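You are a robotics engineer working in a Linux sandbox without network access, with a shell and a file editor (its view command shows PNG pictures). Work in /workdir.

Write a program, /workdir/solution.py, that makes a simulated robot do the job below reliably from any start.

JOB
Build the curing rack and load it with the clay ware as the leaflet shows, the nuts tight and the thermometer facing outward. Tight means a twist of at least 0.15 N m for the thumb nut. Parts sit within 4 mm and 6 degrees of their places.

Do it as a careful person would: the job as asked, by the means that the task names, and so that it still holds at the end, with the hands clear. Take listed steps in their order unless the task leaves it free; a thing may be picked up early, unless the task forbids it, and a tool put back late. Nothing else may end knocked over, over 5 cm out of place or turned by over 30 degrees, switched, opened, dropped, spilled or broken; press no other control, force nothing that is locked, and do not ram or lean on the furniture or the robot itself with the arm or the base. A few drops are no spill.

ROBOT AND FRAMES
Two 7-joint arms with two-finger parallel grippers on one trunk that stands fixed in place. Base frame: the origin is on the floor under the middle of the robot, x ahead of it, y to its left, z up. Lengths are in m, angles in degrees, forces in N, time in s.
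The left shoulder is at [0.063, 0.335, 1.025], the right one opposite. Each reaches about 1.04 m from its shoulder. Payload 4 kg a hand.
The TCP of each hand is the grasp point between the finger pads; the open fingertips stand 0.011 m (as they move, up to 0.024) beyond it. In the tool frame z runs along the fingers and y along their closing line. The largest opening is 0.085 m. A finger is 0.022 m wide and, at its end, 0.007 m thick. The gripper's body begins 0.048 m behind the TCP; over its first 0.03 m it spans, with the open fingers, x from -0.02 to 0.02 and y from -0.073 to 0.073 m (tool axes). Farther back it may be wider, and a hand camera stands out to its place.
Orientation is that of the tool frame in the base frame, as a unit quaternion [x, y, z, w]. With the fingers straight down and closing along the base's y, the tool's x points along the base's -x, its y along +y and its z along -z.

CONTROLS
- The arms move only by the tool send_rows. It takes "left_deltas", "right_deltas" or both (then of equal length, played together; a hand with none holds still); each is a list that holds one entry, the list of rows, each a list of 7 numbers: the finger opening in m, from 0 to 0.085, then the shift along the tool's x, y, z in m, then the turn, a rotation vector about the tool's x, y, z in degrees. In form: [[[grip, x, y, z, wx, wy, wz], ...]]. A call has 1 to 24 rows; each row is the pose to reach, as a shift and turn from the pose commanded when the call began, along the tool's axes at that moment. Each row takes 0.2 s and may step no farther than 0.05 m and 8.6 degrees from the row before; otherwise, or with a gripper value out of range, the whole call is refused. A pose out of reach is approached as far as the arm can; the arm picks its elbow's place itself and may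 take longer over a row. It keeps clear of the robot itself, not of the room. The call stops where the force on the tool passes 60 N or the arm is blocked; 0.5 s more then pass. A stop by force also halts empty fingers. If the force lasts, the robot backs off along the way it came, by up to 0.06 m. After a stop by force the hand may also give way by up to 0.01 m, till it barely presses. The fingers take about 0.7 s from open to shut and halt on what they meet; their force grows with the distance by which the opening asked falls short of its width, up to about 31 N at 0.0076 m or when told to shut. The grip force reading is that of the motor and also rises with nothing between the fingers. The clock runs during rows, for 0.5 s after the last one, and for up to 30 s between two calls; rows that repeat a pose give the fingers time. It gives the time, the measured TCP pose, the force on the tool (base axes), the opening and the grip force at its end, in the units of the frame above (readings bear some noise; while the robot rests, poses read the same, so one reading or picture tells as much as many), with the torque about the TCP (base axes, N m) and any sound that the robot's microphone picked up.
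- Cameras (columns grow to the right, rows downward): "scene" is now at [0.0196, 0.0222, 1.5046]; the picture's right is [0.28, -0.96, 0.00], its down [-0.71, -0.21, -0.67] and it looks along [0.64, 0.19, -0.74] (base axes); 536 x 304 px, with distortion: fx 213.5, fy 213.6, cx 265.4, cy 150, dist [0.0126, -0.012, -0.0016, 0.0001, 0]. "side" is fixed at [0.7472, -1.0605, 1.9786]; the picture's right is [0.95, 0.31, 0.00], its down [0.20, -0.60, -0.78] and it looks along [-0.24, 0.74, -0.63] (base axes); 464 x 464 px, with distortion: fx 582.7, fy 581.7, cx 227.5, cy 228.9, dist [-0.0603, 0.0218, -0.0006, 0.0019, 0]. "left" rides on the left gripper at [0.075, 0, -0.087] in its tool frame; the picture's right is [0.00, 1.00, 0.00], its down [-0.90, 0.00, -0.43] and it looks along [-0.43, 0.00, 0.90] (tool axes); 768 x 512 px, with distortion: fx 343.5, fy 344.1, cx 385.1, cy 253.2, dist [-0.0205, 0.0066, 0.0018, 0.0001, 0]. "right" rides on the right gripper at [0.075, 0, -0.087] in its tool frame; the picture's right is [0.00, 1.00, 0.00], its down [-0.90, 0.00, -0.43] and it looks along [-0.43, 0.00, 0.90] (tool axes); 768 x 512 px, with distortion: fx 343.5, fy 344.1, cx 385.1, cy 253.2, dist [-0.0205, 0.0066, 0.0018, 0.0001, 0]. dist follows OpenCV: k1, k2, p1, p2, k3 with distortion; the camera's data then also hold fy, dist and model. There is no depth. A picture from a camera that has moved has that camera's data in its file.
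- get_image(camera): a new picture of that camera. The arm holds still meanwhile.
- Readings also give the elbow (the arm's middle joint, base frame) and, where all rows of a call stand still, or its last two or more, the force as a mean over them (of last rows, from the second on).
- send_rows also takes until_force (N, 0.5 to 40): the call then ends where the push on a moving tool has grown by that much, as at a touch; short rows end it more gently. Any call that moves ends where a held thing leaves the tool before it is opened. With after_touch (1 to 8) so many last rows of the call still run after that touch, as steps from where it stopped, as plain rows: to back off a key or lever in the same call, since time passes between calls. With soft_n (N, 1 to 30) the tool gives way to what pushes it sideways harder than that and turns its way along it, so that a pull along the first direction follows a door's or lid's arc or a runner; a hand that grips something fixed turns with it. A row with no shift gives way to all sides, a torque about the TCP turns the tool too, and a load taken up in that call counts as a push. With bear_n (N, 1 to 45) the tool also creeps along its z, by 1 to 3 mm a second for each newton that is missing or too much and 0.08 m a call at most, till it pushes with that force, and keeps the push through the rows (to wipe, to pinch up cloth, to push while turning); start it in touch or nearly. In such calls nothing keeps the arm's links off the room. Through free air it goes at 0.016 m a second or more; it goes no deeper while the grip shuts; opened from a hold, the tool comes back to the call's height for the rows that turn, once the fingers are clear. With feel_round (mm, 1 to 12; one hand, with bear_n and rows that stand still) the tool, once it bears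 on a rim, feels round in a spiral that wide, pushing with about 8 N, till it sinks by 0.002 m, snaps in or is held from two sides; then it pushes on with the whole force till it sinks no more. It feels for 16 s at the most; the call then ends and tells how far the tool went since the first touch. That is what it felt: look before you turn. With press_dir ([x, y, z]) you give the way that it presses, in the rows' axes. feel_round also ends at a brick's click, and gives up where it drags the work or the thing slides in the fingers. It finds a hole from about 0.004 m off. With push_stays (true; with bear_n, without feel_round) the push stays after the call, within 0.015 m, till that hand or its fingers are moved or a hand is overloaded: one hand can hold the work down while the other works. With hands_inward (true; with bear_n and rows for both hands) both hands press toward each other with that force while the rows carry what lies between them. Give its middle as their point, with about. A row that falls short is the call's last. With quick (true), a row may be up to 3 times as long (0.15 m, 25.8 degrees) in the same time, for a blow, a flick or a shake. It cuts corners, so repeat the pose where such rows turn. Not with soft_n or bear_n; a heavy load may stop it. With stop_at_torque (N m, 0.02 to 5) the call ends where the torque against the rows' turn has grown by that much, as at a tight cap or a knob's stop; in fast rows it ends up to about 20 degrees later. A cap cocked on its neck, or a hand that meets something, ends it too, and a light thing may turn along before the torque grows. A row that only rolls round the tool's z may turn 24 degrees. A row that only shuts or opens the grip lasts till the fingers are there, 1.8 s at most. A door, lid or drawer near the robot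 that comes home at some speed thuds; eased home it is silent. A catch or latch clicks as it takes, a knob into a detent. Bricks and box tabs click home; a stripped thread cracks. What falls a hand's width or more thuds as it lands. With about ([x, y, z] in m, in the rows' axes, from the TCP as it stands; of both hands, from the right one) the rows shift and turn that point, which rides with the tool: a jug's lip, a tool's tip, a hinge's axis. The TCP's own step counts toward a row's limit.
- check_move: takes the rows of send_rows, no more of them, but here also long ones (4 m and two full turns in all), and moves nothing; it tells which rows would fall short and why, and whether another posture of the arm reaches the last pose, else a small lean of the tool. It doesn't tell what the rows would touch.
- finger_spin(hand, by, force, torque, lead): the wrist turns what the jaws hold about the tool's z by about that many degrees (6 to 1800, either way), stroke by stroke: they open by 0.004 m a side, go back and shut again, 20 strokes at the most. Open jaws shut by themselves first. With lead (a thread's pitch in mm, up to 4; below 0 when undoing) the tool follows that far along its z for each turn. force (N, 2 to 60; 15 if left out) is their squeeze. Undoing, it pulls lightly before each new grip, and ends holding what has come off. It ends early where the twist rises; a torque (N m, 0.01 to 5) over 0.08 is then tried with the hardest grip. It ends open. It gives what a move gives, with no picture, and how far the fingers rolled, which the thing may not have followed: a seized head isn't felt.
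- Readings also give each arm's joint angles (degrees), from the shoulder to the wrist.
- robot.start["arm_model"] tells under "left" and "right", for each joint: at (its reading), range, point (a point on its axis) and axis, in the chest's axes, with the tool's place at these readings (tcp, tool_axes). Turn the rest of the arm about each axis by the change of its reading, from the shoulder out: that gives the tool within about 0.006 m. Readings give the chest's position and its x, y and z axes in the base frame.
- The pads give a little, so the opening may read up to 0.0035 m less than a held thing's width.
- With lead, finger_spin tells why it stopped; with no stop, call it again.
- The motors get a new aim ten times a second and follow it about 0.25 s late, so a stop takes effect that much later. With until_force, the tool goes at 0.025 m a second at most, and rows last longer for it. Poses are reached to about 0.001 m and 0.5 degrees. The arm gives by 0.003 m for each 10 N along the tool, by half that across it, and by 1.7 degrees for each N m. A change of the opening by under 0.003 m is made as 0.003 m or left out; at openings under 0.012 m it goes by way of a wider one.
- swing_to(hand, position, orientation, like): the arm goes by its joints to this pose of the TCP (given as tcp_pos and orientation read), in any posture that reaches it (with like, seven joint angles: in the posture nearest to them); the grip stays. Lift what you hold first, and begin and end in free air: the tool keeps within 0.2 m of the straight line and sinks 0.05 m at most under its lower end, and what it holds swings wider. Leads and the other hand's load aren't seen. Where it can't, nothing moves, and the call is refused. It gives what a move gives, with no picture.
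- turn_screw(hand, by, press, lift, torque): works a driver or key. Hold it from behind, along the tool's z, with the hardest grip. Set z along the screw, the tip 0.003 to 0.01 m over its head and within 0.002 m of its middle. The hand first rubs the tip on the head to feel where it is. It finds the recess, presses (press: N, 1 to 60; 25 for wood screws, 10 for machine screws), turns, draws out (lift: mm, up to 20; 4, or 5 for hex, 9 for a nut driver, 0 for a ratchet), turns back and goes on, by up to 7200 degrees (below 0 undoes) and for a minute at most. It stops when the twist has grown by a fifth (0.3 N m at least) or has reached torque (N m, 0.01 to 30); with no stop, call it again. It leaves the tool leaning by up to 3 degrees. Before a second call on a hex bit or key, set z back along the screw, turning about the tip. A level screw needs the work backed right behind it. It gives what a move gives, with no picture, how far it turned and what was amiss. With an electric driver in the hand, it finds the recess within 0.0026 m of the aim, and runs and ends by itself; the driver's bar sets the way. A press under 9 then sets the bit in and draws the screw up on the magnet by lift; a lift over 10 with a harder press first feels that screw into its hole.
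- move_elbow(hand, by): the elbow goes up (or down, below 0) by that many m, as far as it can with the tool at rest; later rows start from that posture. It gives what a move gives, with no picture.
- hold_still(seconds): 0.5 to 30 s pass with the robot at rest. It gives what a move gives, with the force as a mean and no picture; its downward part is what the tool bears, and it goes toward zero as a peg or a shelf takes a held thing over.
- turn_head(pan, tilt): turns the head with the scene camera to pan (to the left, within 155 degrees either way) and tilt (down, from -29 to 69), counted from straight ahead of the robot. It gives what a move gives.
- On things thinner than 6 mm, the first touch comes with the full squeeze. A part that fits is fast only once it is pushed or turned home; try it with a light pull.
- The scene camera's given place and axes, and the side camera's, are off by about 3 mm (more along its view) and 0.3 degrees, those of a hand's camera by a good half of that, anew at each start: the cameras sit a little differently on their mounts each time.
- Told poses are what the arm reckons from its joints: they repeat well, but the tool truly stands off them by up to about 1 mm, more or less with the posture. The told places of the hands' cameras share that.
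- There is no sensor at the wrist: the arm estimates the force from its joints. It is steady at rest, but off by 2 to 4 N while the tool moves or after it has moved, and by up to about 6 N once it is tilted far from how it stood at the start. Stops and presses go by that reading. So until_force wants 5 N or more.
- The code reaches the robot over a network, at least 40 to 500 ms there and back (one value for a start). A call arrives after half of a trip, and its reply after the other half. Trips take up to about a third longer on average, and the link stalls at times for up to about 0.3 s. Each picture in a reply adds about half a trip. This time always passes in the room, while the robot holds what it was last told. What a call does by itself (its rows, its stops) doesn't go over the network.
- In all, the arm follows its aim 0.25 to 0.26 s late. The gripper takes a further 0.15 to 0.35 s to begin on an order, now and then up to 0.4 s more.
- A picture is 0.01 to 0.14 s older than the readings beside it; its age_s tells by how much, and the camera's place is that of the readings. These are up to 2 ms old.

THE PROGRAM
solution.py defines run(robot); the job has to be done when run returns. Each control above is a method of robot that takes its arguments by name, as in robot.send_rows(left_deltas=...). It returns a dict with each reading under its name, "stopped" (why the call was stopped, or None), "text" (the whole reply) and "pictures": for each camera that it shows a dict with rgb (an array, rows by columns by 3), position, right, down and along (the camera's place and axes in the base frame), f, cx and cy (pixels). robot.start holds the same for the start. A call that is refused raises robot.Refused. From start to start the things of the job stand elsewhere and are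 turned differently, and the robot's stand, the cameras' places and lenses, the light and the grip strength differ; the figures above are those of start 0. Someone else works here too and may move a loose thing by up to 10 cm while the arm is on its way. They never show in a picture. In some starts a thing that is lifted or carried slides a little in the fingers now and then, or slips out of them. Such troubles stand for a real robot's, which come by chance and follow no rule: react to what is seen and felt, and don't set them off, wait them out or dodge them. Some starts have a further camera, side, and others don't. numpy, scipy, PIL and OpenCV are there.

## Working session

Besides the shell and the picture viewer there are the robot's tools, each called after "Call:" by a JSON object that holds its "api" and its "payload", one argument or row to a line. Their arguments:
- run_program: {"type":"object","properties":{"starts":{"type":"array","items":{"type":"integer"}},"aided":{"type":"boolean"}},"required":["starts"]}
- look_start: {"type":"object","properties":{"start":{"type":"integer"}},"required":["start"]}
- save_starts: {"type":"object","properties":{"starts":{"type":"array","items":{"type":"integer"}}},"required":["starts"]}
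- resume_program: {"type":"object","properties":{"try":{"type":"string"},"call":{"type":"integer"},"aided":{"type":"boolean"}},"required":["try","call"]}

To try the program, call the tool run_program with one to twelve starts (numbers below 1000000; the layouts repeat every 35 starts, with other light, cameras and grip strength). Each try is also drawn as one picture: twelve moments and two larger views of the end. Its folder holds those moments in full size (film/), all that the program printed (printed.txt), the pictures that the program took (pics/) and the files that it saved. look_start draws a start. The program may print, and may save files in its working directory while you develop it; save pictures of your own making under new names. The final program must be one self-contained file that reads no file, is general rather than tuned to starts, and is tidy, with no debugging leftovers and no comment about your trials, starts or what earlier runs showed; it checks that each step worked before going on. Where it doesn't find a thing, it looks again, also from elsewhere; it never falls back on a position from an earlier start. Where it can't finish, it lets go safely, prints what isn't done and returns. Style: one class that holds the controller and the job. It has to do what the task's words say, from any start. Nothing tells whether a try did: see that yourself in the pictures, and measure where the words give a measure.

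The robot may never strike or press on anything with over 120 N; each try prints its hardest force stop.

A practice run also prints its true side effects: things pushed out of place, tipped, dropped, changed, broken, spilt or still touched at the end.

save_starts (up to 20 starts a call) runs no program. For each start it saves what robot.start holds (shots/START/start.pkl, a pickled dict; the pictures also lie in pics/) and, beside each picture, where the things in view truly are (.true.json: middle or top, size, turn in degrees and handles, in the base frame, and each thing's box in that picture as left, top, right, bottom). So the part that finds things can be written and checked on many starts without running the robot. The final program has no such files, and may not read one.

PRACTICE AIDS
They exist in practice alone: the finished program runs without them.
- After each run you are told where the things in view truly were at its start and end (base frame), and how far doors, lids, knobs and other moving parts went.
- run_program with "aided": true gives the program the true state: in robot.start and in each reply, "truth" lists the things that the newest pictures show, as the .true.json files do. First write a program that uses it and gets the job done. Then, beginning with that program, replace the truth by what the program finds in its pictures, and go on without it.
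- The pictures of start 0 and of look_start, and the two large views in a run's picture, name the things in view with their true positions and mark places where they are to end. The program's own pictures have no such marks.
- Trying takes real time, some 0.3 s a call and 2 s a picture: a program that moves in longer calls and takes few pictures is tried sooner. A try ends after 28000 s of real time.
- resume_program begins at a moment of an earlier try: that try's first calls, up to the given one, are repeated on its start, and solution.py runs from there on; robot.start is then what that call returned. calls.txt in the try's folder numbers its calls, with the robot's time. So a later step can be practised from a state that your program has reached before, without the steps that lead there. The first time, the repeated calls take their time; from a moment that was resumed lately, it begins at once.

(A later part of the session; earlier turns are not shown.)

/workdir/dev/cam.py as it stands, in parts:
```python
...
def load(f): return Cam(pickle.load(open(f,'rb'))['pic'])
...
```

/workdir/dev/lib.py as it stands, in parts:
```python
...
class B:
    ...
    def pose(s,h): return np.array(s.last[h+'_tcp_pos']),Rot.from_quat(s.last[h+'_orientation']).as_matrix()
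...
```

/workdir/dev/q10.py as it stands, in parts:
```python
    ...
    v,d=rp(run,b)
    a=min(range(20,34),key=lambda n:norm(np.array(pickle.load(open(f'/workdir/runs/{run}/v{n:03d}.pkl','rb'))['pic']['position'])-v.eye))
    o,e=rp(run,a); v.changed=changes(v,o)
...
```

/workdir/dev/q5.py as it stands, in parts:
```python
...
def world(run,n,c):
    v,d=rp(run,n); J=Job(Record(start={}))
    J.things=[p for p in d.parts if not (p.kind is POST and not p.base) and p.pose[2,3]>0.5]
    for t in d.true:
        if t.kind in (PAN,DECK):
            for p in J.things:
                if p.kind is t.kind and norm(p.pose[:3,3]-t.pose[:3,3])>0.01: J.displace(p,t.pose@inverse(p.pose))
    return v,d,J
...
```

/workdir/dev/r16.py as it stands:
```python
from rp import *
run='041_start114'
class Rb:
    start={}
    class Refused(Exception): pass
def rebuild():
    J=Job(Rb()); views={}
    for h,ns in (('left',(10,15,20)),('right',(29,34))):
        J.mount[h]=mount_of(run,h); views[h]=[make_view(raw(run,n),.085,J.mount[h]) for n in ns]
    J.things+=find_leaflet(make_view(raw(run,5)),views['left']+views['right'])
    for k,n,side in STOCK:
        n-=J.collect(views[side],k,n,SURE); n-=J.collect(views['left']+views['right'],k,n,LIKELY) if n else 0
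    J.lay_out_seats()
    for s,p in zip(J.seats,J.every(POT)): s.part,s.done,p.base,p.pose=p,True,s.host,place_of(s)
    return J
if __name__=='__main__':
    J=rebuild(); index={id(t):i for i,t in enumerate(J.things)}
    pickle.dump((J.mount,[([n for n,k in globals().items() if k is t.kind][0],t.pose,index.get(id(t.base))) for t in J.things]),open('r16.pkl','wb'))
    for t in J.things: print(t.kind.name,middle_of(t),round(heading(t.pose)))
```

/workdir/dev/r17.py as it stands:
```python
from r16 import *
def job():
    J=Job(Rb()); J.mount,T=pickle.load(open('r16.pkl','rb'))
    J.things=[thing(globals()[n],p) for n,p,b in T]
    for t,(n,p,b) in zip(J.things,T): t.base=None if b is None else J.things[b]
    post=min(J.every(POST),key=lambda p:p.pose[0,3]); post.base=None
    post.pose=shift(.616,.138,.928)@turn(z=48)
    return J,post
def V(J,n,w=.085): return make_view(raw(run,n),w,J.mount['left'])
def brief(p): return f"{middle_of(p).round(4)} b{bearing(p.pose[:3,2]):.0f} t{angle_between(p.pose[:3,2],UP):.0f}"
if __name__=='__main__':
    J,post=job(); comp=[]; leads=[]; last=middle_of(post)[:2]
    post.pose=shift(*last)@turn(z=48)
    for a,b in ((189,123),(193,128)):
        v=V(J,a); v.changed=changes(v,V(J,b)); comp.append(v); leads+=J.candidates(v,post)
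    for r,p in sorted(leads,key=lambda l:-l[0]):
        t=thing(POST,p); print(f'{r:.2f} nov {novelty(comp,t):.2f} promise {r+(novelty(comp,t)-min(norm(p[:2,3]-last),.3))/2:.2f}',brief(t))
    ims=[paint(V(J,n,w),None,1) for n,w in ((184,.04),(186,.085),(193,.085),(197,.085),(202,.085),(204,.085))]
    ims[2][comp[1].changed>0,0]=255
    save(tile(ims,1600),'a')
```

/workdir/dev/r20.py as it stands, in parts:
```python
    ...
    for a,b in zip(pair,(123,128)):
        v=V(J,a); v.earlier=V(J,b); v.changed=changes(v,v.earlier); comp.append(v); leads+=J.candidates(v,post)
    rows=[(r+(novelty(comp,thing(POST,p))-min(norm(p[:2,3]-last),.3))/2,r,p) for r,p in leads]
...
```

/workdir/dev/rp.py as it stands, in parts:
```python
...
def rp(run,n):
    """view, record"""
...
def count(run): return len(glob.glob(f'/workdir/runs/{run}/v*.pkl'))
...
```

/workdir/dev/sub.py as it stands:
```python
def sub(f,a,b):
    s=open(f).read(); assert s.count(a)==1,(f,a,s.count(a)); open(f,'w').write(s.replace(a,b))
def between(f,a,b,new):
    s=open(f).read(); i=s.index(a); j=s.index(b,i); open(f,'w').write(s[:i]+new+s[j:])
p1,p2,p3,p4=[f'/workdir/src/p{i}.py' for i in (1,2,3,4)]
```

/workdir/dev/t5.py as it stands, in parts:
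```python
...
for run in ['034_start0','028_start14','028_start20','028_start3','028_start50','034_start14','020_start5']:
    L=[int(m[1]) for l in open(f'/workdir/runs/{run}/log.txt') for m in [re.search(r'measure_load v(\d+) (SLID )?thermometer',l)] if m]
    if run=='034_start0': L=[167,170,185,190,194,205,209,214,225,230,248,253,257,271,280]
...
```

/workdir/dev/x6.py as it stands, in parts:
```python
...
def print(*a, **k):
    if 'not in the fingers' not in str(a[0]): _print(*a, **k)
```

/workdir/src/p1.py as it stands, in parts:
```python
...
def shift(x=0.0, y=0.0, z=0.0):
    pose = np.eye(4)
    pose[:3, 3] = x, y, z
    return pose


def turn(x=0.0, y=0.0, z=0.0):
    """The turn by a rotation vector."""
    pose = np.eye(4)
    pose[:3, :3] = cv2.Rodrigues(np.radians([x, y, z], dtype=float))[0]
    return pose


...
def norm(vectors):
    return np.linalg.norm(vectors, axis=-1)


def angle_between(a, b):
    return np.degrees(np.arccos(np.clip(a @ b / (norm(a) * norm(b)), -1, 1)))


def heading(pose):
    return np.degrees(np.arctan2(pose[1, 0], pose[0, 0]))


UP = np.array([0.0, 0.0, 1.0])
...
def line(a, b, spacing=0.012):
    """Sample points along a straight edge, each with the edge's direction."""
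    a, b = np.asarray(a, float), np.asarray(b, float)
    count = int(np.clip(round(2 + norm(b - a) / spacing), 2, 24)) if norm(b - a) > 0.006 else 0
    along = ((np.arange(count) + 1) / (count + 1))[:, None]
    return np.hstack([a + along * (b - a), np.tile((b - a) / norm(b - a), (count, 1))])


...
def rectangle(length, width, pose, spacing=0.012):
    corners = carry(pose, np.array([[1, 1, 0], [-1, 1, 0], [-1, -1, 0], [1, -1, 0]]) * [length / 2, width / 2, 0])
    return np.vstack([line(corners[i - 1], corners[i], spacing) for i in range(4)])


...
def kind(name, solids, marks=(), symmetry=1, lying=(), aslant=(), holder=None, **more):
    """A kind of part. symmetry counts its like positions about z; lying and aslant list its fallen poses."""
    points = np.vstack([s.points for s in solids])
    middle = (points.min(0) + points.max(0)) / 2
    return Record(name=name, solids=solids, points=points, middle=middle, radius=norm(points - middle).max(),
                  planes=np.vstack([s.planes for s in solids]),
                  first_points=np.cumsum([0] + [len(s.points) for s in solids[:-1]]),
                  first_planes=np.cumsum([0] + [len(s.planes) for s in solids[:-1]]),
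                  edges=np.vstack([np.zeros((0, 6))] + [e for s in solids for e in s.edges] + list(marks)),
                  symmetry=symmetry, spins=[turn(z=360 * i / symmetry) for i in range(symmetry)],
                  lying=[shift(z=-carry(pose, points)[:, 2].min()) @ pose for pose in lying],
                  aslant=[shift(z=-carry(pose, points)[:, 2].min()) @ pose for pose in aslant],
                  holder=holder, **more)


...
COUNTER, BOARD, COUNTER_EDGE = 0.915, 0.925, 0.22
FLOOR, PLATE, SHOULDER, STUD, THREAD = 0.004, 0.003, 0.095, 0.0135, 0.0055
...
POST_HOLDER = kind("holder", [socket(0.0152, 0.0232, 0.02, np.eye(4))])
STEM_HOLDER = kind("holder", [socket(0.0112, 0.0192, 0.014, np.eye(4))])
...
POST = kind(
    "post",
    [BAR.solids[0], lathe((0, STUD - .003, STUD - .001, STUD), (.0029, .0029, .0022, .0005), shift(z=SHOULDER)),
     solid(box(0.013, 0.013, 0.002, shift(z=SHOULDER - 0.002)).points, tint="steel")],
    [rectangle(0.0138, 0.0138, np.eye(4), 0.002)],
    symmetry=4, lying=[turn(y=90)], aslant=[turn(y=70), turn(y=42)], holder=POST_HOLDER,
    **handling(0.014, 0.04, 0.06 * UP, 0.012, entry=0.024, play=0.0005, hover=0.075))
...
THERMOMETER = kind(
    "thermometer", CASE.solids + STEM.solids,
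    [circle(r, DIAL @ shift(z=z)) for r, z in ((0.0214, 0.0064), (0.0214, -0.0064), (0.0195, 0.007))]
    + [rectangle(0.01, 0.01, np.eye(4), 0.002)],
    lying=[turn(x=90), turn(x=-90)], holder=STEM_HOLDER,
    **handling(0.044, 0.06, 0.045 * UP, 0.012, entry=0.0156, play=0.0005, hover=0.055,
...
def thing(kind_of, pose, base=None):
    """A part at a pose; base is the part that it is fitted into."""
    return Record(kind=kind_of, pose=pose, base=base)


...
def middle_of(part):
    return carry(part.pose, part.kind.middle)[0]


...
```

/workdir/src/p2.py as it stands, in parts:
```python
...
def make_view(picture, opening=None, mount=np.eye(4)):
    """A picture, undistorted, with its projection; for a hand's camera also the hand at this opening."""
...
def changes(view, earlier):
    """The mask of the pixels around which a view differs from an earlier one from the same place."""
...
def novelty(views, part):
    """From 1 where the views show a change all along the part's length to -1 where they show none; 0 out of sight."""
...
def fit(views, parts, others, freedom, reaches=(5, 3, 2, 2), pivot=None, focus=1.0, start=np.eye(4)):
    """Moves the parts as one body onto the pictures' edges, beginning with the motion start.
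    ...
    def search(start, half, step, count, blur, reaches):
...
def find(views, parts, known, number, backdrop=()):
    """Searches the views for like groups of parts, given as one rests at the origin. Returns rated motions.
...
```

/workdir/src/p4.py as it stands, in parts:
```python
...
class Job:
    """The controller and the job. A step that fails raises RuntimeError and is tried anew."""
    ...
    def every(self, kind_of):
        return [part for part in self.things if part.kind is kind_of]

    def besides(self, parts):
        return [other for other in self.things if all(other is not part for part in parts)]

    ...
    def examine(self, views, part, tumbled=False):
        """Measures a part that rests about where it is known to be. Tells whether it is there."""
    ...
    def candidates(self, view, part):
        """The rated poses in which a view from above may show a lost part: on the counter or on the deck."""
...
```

```bash
cd /workdir/dev && export OMP_NUM_THREADS=1 OPENBLAS_NUM_THREADS=1 && cat > q13.py <<'EOF'
from q5 import *
import r17
base=np.vstack([e for s in POST.solids for e in s.edges])
long=[line((x,y,0),(x,y,SHOULDER),.011) for x in (-.0067,.0067) for y in (-.0067,.0067)]
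ends=lambda s:[rectangle(.0136,.0136,shift(z=z),s) for z in (0,SHOULDER)]
VAR={'0':POST.edges,'1':base,'2':np.vstack([base]+long),'3':np.vstack([base]+ends(.008)),'4':np.vstack([base]+long+ends(.004))}
POST.edges=VAR[sys.argv[1]]
rng=np.random.default_rng(0)
C=[('037_start3',(0.346,-0.082,0.922),[(66,60),(59,60)]),('037_start3',(0.421,0.112,0.926),[(142,143)]),('037_start20',(0.578,0.047,0.964),[(52,155),(54,57),(56,57),(154,155),(89,90),(98,99)]),
('036_start3',(0.508, 0.205, 0.932),[(116,117),(118,119)]),('036_start3',(0.539, 0.276, 0.949),[(149,150),(124,125)]),('036_start3',(0.625, 0.398, 0.944),[(157,158),(151,158)]),
('036_start3',(0.508, 0.151, 0.943),[(164,165),(166,165)]),('036_start3',(0.481, 0.05, 0.943),[(216,217),(218,219)]),
('036_start20',(0.616, 0.139, 0.922),[(52,53)]),('036_start20',(0.619, 0.316, 0.935),[(171,181),(166,171)]),('036_start20',(0.566, 0.281, 0.94),[(171,181),(192,194)])]
def cases():
  for run,c,pairs in C:
    for a,b in pairs:
        v,d,J=world(run,a,c); t=min((t for t in d.truth if t['name']=='square post'),key=lambda t:norm(np.array(t['centre'])-c))
        yield f'{run[4:]}:{a}',np.array(t['centre']),t['tilt'],J,v,rp(run,b)[0]
  for c,tilt,pairs in (((.5741,.1774,.9372),106,((204,207),(209,207),(279,282),(207,204))),((.47,.46,.95),None,((223,225),(239,241),(316,318),(253,255)))):
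    for a,b in pairs:
        J,post=r17.job(); J.things=J.besides([post]); yield f'114:{a}',np.array(c),tilt,J,r17.V(J,a),r17.V(J,b)
good=[];Q=[];G=[];bad=[]
for name,c,tilt,J,v,w in cases():
    p=thing(POST,shift(*(c[:2]+rng.normal(0,.007,2)),0.932)@turn(z=rng.uniform(0,360))@turn(y=90)@shift(*-POST.middle)); J.things.append(p)
    ok=J.examine([v],p,True); q1=p.quality; ok=ok and J.examine([v,w],p,True)
    if tilt is None: G.append(round(p.quality,2)); continue
    e=(middle_of(p)-c)*1000; ax=p.pose[:3,2]; along,off,t=e@ax,norm(e-ax*(e@ax)),angle_between(ax,UP)
    g=ok and abs(along)<5 and off<4 and abs(t-tilt)<6; good.append(g)
    if g: Q.append(round(p.quality,2))
    else: bad.append(f'{name}(a{along:.0f} o{off:.0f} t{t:.0f}/{tilt} q{p.quality:.2f})')
print('variant',sys.argv[1],'good',sum(good),len(good),'Q',np.percentile(Q,[0,10,50]),'ghost',np.array(G),'\n  ',' '.join(bad))
EOF
(python3 q13.py 0; python3 q13.py 2; python3 q13.py 4) > o1.txt & (python3 q13.py 1; python3 q13.py 3) > o2.txt; wait; cat o1.txt o2.txt
```

```text
variant 0 good 19 28 Q [1.29  1.338 1.51 ] ghost [0.94 1.13 1.29 1.2 ] 
   start3:116(a6 o34 t81/98 q1.08) start3:166(a-13 o10 t90/102 q0.89) start3:218(a-3 o32 t90/102 q1.33) start20:171(a-7 o6 t90/90 q1.27) start20:166(a-19 o9 t75/90 q1.12) start20:171(a-10 o19 t73/90 q0.68) 114:209(a-4 o8 t117/106 q1.54) 114:279(a-1 o13 t90/106 q1.26) 114:207(a-7 o2 t116/106 q1.74)
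variant 2 good 24 28 Q [1.38  1.436 1.635] ghost [0.9  0.91 1.01 0.91] 
   start3:124(a15 o1 t118/77 q1.51) start20:171(a-7 o6 t90/90 q1.27) start20:166(a28 o1 t90/90 q0.86) start20:171(a-1 o10 t90/90 q1.21)
variant 4 good 24 28 Q [1.27 1.38 1.55] ghost [0.89 1.03 0.89 0.92] 
   start3:124(a1 o7 t67/77 q1.46) start20:171(a-0 o53 t136/90 q0.90) start20:166(a1 o2 t90/90 q1.08) start20:171(a-1 o10 t90/90 q1.10)
variant 1 good 23 28 Q [1.37 1.39 1.55] ghost [0.9  0.9  0.85 0.85] 
   start3:124(a0 o7 t66/77 q1.31) start20:171(a-7 o6 t90/90 q1.27) start20:166(a1 o1 t90/90 q0.87) start20:171(a-1 o10 t90/90 q1.06) 114:279(a15 o12 t91/106 q1.34)
variant 3 good 23 28 Q [1.3   1.348 1.54 ] ghost [0.83 0.79 0.87 1.14] 
   start3:124(a0 o7 t67/77 q1.27) start20:171(a-7 o6 t90/90 q1.07) start20:166(a1 o1 t90/90 q0.93) start20:171(a4 o7 t90/90 q0.91) start20:192(a-24 o73 t170/90 q1.01)
```

```bash
cd /workdir/dev && export OMP_NUM_THREADS=1 OPENBLAS_NUM_THREADS=1 && cat > q14.py <<'EOF'
from rp import *
import re
base=np.vstack([e for s in POST.solids for e in s.edges])
long=[line((x,y,0),(x,y,SHOULDER),.011) for x in (-.0067,.0067) for y in (-.0067,.0067)]
VAR={'0':POST.edges,'1':base,'2':np.vstack([base]+long)}
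POST.edges=VAR[sys.argv[1]]
E={'holder':[],'seat':[]}; S=[]
for lg in sorted(glob.glob('/workdir/runs/03[489]*/log.txt')):
    run=lg.split('/')[-2]
    for l in open(lg):
        m=re.search(r'examine v(\d+)x1 post.*T0\]',l)
        if not m: continue
        v,d=rp(run,int(m[1])); J=Job(Record(start={})); J.things=d.parts
        x=np.array(re.search(r'post\((\S+) ',l)[1].split(','),float)
        p=min(J.every(POST),key=lambda p:norm(middle_of(p)-x)); t=min((t for t in d.true if t.kind is POST),key=lambda t:norm(middle_of(t)-x))
        if norm(middle_of(t)-x)>.005: continue
        ok=J.examine([v],p); e=(middle_of(p)-middle_of(t))*1000
        E['holder' if p.base else 'seat'].append([p.quality,norm(e[:2]),abs(e[2]),abs((heading(p.pose)-t.t['yaw']+45)%90-45)])
    v,d=rp(run,7); J=Job(Record(start={})); J.things=[p for p in d.parts if p.kind is not POST and p.kind is not POST_HOLDER and p.kind is not THERMOMETER and p.kind is not STEM_HOLDER]
    vs=[]
    for n in (2,3,4):
        w,e=rp(run,n); vs.append(make_view(e.picture,.085,d.mounts['left']))
    g=[thing(k,shift(z=BOARD)) for k in (POST,POST_HOLDER)]
    S.append([round(r,2) for r,_ in find(vs,g,J.things,4)[:5]])
for k,e in E.items():
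    e=np.array(e); print(sys.argv[1],k,len(e),'q',np.percentile(e[:,0],[0,10,50]).round(2),'xy',np.percentile(e[:,1],[50,90,100]).round(1),'z',e[:,2].max().round(1),'yaw',np.percentile(e[:,3],[50,90,100]).round(1))
print('survey 4th',[float(s[3]) for s in S],'5th',[float(s[4]) for s in S if len(s)>4])
EOF
python3 q14.py 0 > o1.txt & python3 q14.py 2 > o2.txt; wait; cat o1.txt o2.txt; python3 q14.py 1
```

```text
0 holder 40 q [1.4  1.57 1.79] xy [0.8 1.4 1.6] z 1.0 yaw [1.6 2.7 4.7]
0 seat 40 q [1.18 1.37 1.47] xy [1.  1.2 1.9] z 1.2 yaw [ 2.7  6.3 11.2]
survey 4th [1.1, 1.2, 1.04, 0.95, 1.11, 1.05, 1.0, 1.05, 0.93, 1.18] 5th [0.73, 0.81, 0.74, 0.62, 0.78, 0.68, 0.69, 0.82, 0.79, 0.75]
2 holder 40 q [1.46 1.61 1.83] xy [0.8 1.3 1.6] z 0.9 yaw [1.6 2.6 3.8]
2 seat 40 q [1.17 1.31 1.48] xy [1.  1.6 1.8] z 1.3 yaw [3.8 6.2 9.5]
survey 4th [1.09, 1.21, 1.04, 0.91, 1.04, 0.98, 0.94, 1.07, 0.97, 1.21] 5th [0.88, 0.85, 0.81, 0.72, 0.66, 0.65, 0.69, 0.74, 0.78, 0.84]
1 holder 40 q [1.4  1.57 1.79] xy [0.8 1.4 1.6] z 1.0 yaw [1.6 2.7 4.7]
1 seat 40 q [1.18 1.37 1.47] xy [1.  1.2 1.9] z 1.2 yaw [ 2.7  6.3 11.2]
survey 4th [1.1, 1.2, 1.04, 0.95, 1.11, 1.05, 1.0, 1.05, 0.93, 1.18] 5th [0.73, 0.81, 0.74, 0.62, 0.78, 0.68, 0.69, 0.82, 0.79, 0.75]
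```

```bash
cd /workdir/dev && export OMP_NUM_THREADS=1 OPENBLAS_NUM_THREADS=1 && cp -r ../src ../src_v11 && python3 - <<'EOF'
from sub import *
sub(p1,'''tint="steel")],
    [rectangle(0.0138, 0.0138, np.eye(4), 0.002)],
    symmetry=4''','''tint="steel")],
    symmetry=4''')
EOF
cat > q15.py <<'EOF'
from rp import *
import re
def gain(views,part,others):
    g=[]
    for view in views:
        now,before=(fit([one],[part],others,[0.002,0.002,0,0,0,1],(3,2)) for one in (view,view.earlier))
        g+=[now.quality-before.quality]*(now.share>.5)
    return max(g) if g else np.nan
for run in sys.argv[1:]:
    L=open(f'/workdir/runs/{run}/log.txt').read().split('\n'); N=count(run); done=set()
    tools={}
    def tool(n):
        if n not in tools:
            d=pickle.load(open(f'/workdir/runs/{run}/v{n:03d}.pkl','rb')); tools[n]=(d['camera'],np.array(d['pic']['position']))
        return tools[n]
    for i,l in enumerate(L):
        m=re.search(r'seek (post|thermometer)\((\S+) ',l)
        if not m: continue
        ns=[int(re.search(r'candidates v(\d+)',k)[1]) for k in L[i:i+6] if 'candidates' in k][:2]
        if len(ns)<2: continue
        K=POST if m[1]=='post' else THERMOMETER
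        olds=[next((k for k in range(7,n) if tool(k)[0]==tool(n)[0] and norm(tool(k)[1]-tool(n)[1])<.004),None) for n in ns]
        if None in olds: continue
        comp=[]; leads=[]
        for n,o in zip(ns,olds):
            v,d=rp(run,n); v.earlier=rp(run,o)[0]; v.changed=changes(v,v.earlier); comp.append(v)
        J=Job(Record(start={})); J.things=d.parts; p=next(p for p in J.every(K) if p.pose[2,3]<.5)
        T=[t for n in ns for t in rp(run,n)[1].true if t.kind is K and all(norm(middle_of(t)-middle_of(o))>.01 for o in J.every(K))]
        if not T: continue
        c=middle_of(T[0]); key=tuple(c.round(2))
        if key in done: continue
        done.add(key); last=middle_of(p)[:2]
        for v in comp: leads+=J.candidates(v,p)
        rows=[]
        for r,P in leads:
            t=thing(K,P); g=gain(comp,t,J.besides([p])); far=min(norm(P[:2,3]-last),.3)
            rows.append((r+(novelty(comp,t)-far)/2, r+(np.nan_to_num(np.clip((g-.35)/.25,-1,1))-far)/2,g,norm((middle_of(t)-c)[:2])*1000))
        print(run,ns,c.round(3),'T',T[0].t['tilt'],'| old',[f'{r[0]:.2f}@{r[3]:.0f}' for r in sorted(rows,key=lambda r:-r[0])[:4]],'new',[f'{r[1]:.2f}@{r[3]:.0f}g{r[2]:.1f}' for r in sorted(rows,key=lambda r:-r[1])[:4]],flush=True)
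EOF
python3 q15.py 037_start3 038_start76 039_start81 > o1.txt 2>&1 & python3 q15.py 037_start20 039_start72 > o2.txt 2>&1; wait; cat o1.txt o2.txt
```

```text
Traceback (most recent call last):
  File "/workdir/dev/q15.py", line 36, in <module>
    t=thing(K,P); g=gain(comp,t,J.besides([p])); far=min(norm(P[:2,3]-last),.3)
                    ~~~~^^^^^^^^^^^^^^^^^^^^^^^
  File "/workdir/dev/q15.py", line 7, in gain
    g+=[now.quality-before.quality]*(now.share>.5)
       ~~~~~~~~~~~~~~~~~~~~~~~~~~~~^^~~~~~~~~~~~~~
TypeError: can't multiply sequence by non-int of type 'numpy.bool'
Traceback (most recent call last):
  File "/workdir/dev/q15.py", line 36, in <module>
    t=thing(K,P); g=gain(comp,t,J.besides([p])); far=min(norm(P[:2,3]-last),.3)
                    ~~~~^^^^^^^^^^^^^^^^^^^^^^^
  File "/workdir/dev/q15.py", line 7, in gain
    g+=[now.quality-before.quality]*(now.share>.5)
       ~~~~~~~~~~~~~~~~~~~~~~~~~~~~^^~~~~~~~~~~~~~
TypeError: can't multiply sequence by non-int of type 'numpy.bool'
```

```bash
cd /workdir && ls && wc -l src/*.py && cat mk.sh && cat src/p1.py
```

```text
dev
mk.sh
pics
runs
shots
solution.py
src
src_v1
src_v10
src_v11
src_v2
src_v3
src_v4
src_v5
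src_v6
src_v7
src_v8
src_v9
start0
  290 src/p1.py
  555 src/p2.py
  295 src/p3.py
  744 src/p4.py
 1884 total
#!/bin/bash
cd /workdir; cat src/p1.py src/p2.py src/p3.py src/p4.py > solution.py
for f in "$@"; do cat dev/$f.py >> solution.py; done
python3 -c "import ast;ast.parse(open('solution.py').read())"
"""Builds the curing rack, loads the clay ware and fits the thermometer.

Every part is described once, by convex solids and drawn edges. That description
serves to find the part in the hand cameras' pictures, to measure it there, and to
keep the hands clear of it. Poses are 4 x 4 matrices, lengths metres, angles degrees.
A part's own frame has its origin in the middle of its foot and z upward.
"""
import itertools
from contextlib import suppress
from functools import lru_cache
from types import SimpleNamespace as Record

import cv2
import numpy as np
from scipy.optimize import least_squares
from scipy.spatial import ConvexHull
from scipy.spatial.transform import Rotation

# ---------------------------------------------------------------------- poses


def shift(x=0.0, y=0.0, z=0.0):
    pose = np.eye(4)
    pose[:3, 3] = x, y, z
    return pose


def turn(x=0.0, y=0.0, z=0.0):
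    """The turn by a rotation vector."""
    pose = np.eye(4)
    pose[:3, :3] = cv2.Rodrigues(np.radians([x, y, z], dtype=float))[0]
    return pose


def inverse(pose):
    return np.linalg.inv(pose)


def carry(pose, points):
    """Points of a frame in its parent frame; pose may be a stack of poses."""
    return np.asarray(points) @ np.swapaxes(pose[..., :3, :3], -1, -2) + pose[..., None, :3, 3]


def rotation_vector(pose):
    return Rotation.from_matrix(pose[:3, :3]).as_rotvec(degrees=True)


def norm(vectors):
    return np.linalg.norm(vectors, axis=-1)


def angle_between(a, b):
    return np.degrees(np.arccos(np.clip(a @ b / (norm(a) * norm(b)), -1, 1)))


def heading(pose):
    return np.degrees(np.arctan2(pose[1, 0], pose[0, 0]))


UP = np.array([0.0, 0.0, 1.0])
DOWN = turn(y=180)

# --------------------------------------------------------------------- shapes


def solid(points, skin=None, edges=(), tint=None):
    """A convex solid. skin holds dense surface points where it is curved."""
    points = np.asarray(points, float)
    planes = np.unique(ConvexHull(points).equations.round(6), axis=0)
    middle = (points.min(0) + points.max(0)) / 2
    return Record(points=points, planes=planes, skin=skin, edges=list(edges), tint=tint,
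                  middle=middle, radius=norm(points - middle).max())


def line(a, b, spacing=0.012):
    """Sample points along a straight edge, each with the edge's direction."""
    a, b = np.asarray(a, float), np.asarray(b, float)
    count = int(np.clip(round(2 + norm(b - a) / spacing), 2, 24)) if norm(b - a) > 0.006 else 0
    along = ((np.arange(count) + 1) / (count + 1))[:, None]
    return np.hstack([a + along * (b - a), np.tile((b - a) / norm(b - a), (count, 1))])


def circle(radius, pose, count=24):
    a = (np.arange(count) + 0.5) * 2 * np.pi / count
    rim, along = np.c_[np.cos(a), np.sin(a), 0 * a], np.c_[-np.sin(a), np.cos(a), 0 * a]
    return np.hstack([carry(pose, radius * rim), along @ pose[:3, :3].T])


def rectangle(length, width, pose, spacing=0.012):
    corners = carry(pose, np.array([[1, 1, 0], [-1, 1, 0], [-1, -1, 0], [1, -1, 0]]) * [length / 2, width / 2, 0])
    return np.vstack([line(corners[i - 1], corners[i], spacing) for i in range(4)])


def box(length, width, height, pose, tint=None):
    """A box that stands on the origin of pose."""
    corners = carry(pose, list(itertools.product((-length / 2, length / 2), (-width / 2, width / 2), (0, height))))
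    edges = [rectangle(length, width, pose @ shift(z=height))]
    if height > 0.006:
        edges += [rectangle(length, width, pose)] + [line(corners[i], corners[i + 1]) for i in range(0, 8, 2)]
    return solid(corners, edges=edges, tint=tint)


def lathe(heights, radii, pose=np.eye(4), tint=None):
    """A body of revolution about the z axis of pose."""
    def rings(count):
        return np.vstack([circle(r, pose @ shift(z=z), count)[:, :3] for z, r in zip(heights, radii)])
    return solid(rings(12), skin=rings(60), tint=tint)


def ring(inner, outer, height, pose):
    wall = lathe((0, height), (outer, outer), pose)
    return solid(wall.points, edges=[circle(r, pose @ shift(z=height)) for r in (inner, outer)])


def socket(inner, outer, height, pose, tint=None):
    tube = box(outer, outer, height, pose, tint)
    tube.edges.append(rectangle(inner, inner, pose @ shift(z=height)))
    return tube


def kind(name, solids, marks=(), symmetry=1, lying=(), aslant=(), holder=None, **more):
    """A kind of part. symmetry counts its like positions about z; lying and aslant list its fallen poses."""
    points = np.vstack([s.points for s in solids])
    middle = (points.min(0) + points.max(0)) / 2
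    return Record(name=name, solids=solids, points=points, middle=middle, radius=norm(points - middle).max(),
                  planes=np.vstack([s.planes for s in solids]),
                  first_points=np.cumsum([0] + [len(s.points) for s in solids[:-1]]),
                  first_planes=np.cumsum([0] + [len(s.planes) for s in solids[:-1]]),
                  edges=np.vstack([np.zeros((0, 6))] + [e for s in solids for e in s.edges] + list(marks)),
                  symmetry=symmetry, spins=[turn(z=360 * i / symmetry) for i in range(symmetry)],
                  lying=[shift(z=-carry(pose, points)[:, 2].min()) @ pose for pose in lying],
                  aslant=[shift(z=-carry(pose, points)[:, 2].min()) @ pose for pose in aslant],
                  holder=holder, **more)


# ---------------------------------------------------------------------- parts

COUNTER, BOARD, COUNTER_EDGE = 0.915, 0.925, 0.22
FLOOR, PLATE, SHOULDER, STUD, THREAD = 0.004, 0.003, 0.095, 0.0135, 0.0055
CORNERS = [(x, y) for x in (-0.132, 0.132) for y in (-0.063, 0.063)]
RINGS = (-0.084, 0.0, 0.084)
BRASS_SOCKET = shift(-0.042, -0.0579, PLATE)
ROUND = 24
DIAL = shift(z=0.045) @ turn(x=90)


def fingertip(opening):
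    """How far the fingertips stand beyond the TCP."""
    return np.sqrt(0.0575 ** 2 - (opening / 2 - 0.0055) ** 2) - 0.033


def handling(width, opening, point, depth, entry, play, hover,
             spins=(0,), rolls=(0,), pitches=range(0, 360, 10), spare=0.002):
    """How a part is gripped: across width, at a point depth behind the fingertips, these keeping spare over its foot.

    The hand looks at it from hover above the grip. It first meets its seat entry above its final height, and
    has to be brought there to within play."""
    grips = [shift(*point) @ turn(z=spin) @ turn(x=roll) @ turn(y=pitch) @ DOWN @ shift(z=depth - fingertip(width))
             for spin in spins for roll in rolls for pitch in pitches]
    return dict(width=width, opening=opening, grips=grips, entry=entry, play=play, hover=hover, spare=spare)


POST_HOLDER = kind("holder", [socket(0.0152, 0.0232, 0.02, np.eye(4))])
STEM_HOLDER = kind("holder", [socket(0.0112, 0.0192, 0.014, np.eye(4))])
PAN = kind(
    "pan",
    [box(0.3, 0.165, FLOOR, np.eye(4), "blue")]
    + [socket(0.0145, 0.0207, 0.0235, shift(x, y, FLOOR)) for x, y in CORNERS]
    + [ring(0.0282, 0.032, 0.005, shift(x, 0, FLOOR)) for x in RINGS]
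    + [solid(box(0.3, 0.002, 0.0134, shift(y=y)).points) for y in (-0.0815, 0.0815)]
    + [solid(box(0.002, 0.165, 0.0134, shift(x=x)).points) for x in (-0.149, 0.149)],
    [rectangle(0.3 - wall, 0.165 - wall, shift(z=0.0134)) for wall in (0, 0.006)], symmetry=2)
POT = kind(
    "pot",
    [lathe((0, .006, .015, .025, .033, .0575, .0605), (.0228, .0267, .0311, .0352, .0348, .0289, .0266), tint="dark")],
    symmetry=ROUND, lying=[turn(y=95), turn(y=180)],
    **handling(0.071, 0.085, 0.028 * UP, 0.012, entry=0.005, play=0.0015, hover=0.06))
BEAKER = kind(
    "beaker",
    [lathe((0, .006, .015, .025, .035, .045, .0515), (.0176, .0202, .0234, .0254, .0263, .0266, .0257), tint="dark")],
    [circle(0.0238, shift(z=0.0504), 32)], symmetry=ROUND, lying=[turn(y=85), turn(y=180)],
    **handling(0.0525, 0.07, 0.04 * UP, 0.016, entry=0.005, play=0.0015, hover=0.055))
BAR = kind("bar", [box(0.0138, 0.0138, SHOULDER, np.eye(4))])
TIP = kind("stud", [lathe((0, STUD - .001, STUD), (.0028, .0028, .002), shift(z=SHOULDER), "steel")],
           [line((0, y, SHOULDER + 0.001), (0, y, SHOULDER + STUD), 0.002) for y in (-0.0028, 0.0028)])
HELD_POST = kind(
    "held post",
    [solid(box(0.0134, 0.0134, SHOULDER, np.eye(4)).points), lathe((0, 0.0125), (.0028, .0028), shift(z=SHOULDER))],
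    [line((x, 0, 0), (x, y, 0), 0.0003) for x in (-0.0069, 0.0069) for y in (-0.0061, 0.0061)]
    + [line((x, -0.0067, SHOULDER), (x, 0.0067, SHOULDER), 0.0016) for x in (-0.0067, 0.0067)]
    + [line((x, y, 0), (x, y, 0.02), 0.005) for x in (-0.0067, 0.0067) for y in (-0.0067, 0.0067)])
POST = kind(
    "post",
    [BAR.solids[0], lathe((0, STUD - .003, STUD - .001, STUD), (.0029, .0029, .0022, .0005), shift(z=SHOULDER)),
     solid(box(0.013, 0.013, 0.002, shift(z=SHOULDER - 0.002)).points, tint="steel")],
    symmetry=4, lying=[turn(y=90)], aslant=[turn(y=70), turn(y=42)], holder=POST_HOLDER,
    **handling(0.014, 0.04, 0.06 * UP, 0.012, entry=0.024, play=0.0005, hover=0.075))
DECK = kind(
    "deck",
    [box(0.3003, 0.165, PLATE, np.eye(4)), socket(0.0106, 0.0166, 0.0156, BRASS_SOCKET, "brass")]
    + [ring(0.0224, 0.026, 0.005, shift(x, 0, PLATE)) for x in RINGS]
    + [box(0.17, 0.002, 0.0146, shift(0, y, PLATE)) for y in (-0.0813, 0.0813)]
    + [box(0.003, 0.0435, 0.0288, shift(x, 0, PLATE)) for x in (-0.1485, 0.1485)],
    [circle(0.0044, shift(x, y, PLATE), 12) for x, y in CORNERS]
    + [circle(0.0038, shift(x, y, PLATE), 10) for x in (-0.042, 0.042) for y in (0.022, 0.05)],
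    **handling(0.0327, 0.043, (-0.04, -0.066, PLATE), 0, entry=STUD, play=0.0007, hover=0.07,
               spins=(0, 180), pitches=(0, 20, -20), spare=PLATE + 0.0005))
BRASS = kind("socket", DECK.solids[1:2])
NUT = kind(
    "nut",
    [lathe((0.004, 0.0149), (0.0126, 0.0126), tint="brass"), solid(lathe((0, 0.004), (0.007, 0.007)).points)],
    [circle(radius, shift(z=z), count) for radius, z, count in
     ((0.0126, 0.0149, 24), (0.0032, 0.0149, 16), (0.0126, 0.004, 24), (0.007, 0, 12), (0.0032, 0, 16))],
    symmetry=ROUND, lying=[turn(y=90), turn(y=180)],
    **handling(0.0256, 0.038, 0.009 * UP, 0.006, entry=0.0045, play=0.0007, hover=0.055, spare=0.003))
CASE = kind("case", [lathe((-.007, -.0058, .0058, .007), (.0208, .022, .022, .0208), DIAL, "steel")])
STEM = kind(
    "stem", [box(0.01, 0.01, 0.024, np.eye(4))],
    [rectangle(0.01, 0.01, np.eye(4), 0.001)]
    + [line((x, y, 0), (x, y, 0.024), 0.002) for x in (-0.005, 0.005) for y in (-0.005, 0.005)])
THERMOMETER = kind(
    "thermometer", CASE.solids + STEM.solids,
    [circle(r, DIAL @ shift(z=z)) for r, z in ((0.0214, 0.0064), (0.0214, -0.0064), (0.0195, 0.007))]
    + [rectangle(0.01, 0.01, np.eye(4), 0.002)],
    lying=[turn(x=90), turn(x=-90)], holder=STEM_HOLDER,
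    **handling(0.044, 0.06, 0.045 * UP, 0.012, entry=0.0156, play=0.0005, hover=0.055,
               spins=(90, -90), rolls=(0, 20, -20, 40, -40)))
SHEET = shift(z=0.002) @ turn(y=-60) @ shift(x=0.15)
LEAFLET = kind(
    "leaflet",
    [solid(list(itertools.product((0, 0.2), (-0.21, 0.21), (0,))) + [(0.15, y, 0.26) for y in (-0.21, 0.21)])],
    [rectangle(0.3, 0.42, SHEET)])


def thing(kind_of, pose, base=None):
    """A part at a pose; base is the part that it is fitted into."""
    return Record(kind=kind_of, pose=pose, base=base)


def moved(parts, motion):
    return [thing(part.kind, motion @ part.pose) for part in parts]


def middle_of(part):
    return carry(part.pose, part.kind.middle)[0]


def displacement(part, motion):
    """How far the motion takes the part's middle."""
    return norm(carry(motion - np.eye(4), middle_of(part))[0])


def is_over(part, host):
    """Whether a part lies within the outline of the pan or the deck."""
    return (abs(carry(inverse(host.pose), middle_of(part))[0, :2]) < (0.15, 0.0825)).all()


def is_fallen(part):
    return part.pose[2, 2] < 0.8


# ----------------------------------------------------------------------- hand

CAMERA = shift(0.075, 0, -0.0872) @ turn(y=-25.512) @ turn(z=90)


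@lru_cache(maxsize=None)
def hand_kind(millimetres):
    """The fingers and the palm at an opening, in the tool frame."""
    y, z = millimetres / 2000, fingertip(millimetres / 1000)
    sections = [(0.011, [(y, z), (y + .0068, z), (y + .0135, z - .018), (y + .0135, z - .0375), (y, z - .0375)]),
                (0.0135, [(y + .002, z - .04), (y + .0135, z - .025), (y + .032, z - .049), (y + .026, z - .058)]),
                (0.0195, [(y + .002, z - .042), (y + .011, z - .039), (y + .03, z - .052),
                          (.066, -.09), (.006, -.078)])]
    solids = [solid([(x, side * b, c) for x in (-half, half) for b, c in section])
              for half, section in sections for side in (-1, 1)]
    solids.append(solid(box(0.04, 0.06, 0.03, shift(z=-0.083)).points))
    return kind("hand", solids)


WRIST = kind("wrist", [lathe((-.33, -.15, -.11, -.085), (.05, .047, .04, .036)),
                       box(0.03, 0.05, 0.06, shift(-0.055, 0, -0.16)), box(0.06, 0.05, 0.09, shift(0.078, 0, -0.17))])
FINGER_EDGES = [  # of one open finger, in mm, with the darker side always the same; and their sample counts
    ((10.5, -48.42, 8.62), (10.49, -41.86, 8.52), 3), ((6.85, -42.48, 11.41), (-5.52, -42.43, 11.34), 4),
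    ((-11.22, -42.65, 6.84), (-11.43, -42.75, -24.49), 8), ((10.65, -44.2, -24.6), (10.45, -44.33, 6.98), 8),
    ((10.64, -49.29, 0.62), (10.66, -49.16, 7.67), 3), ((10.38, -48.7, -25.36), (10.45, -44.31, -25.25), 3),
    ((11.79, -33.41, -43.1), (11.8, -24.2, -53.85), 8), ((17.06, -13.19, -51.99), (17.09, -7.06, -52.01), 5),
    ((18.3, -6.22, -52.91), (15.72, -0.6, -52.94), 4)]
```

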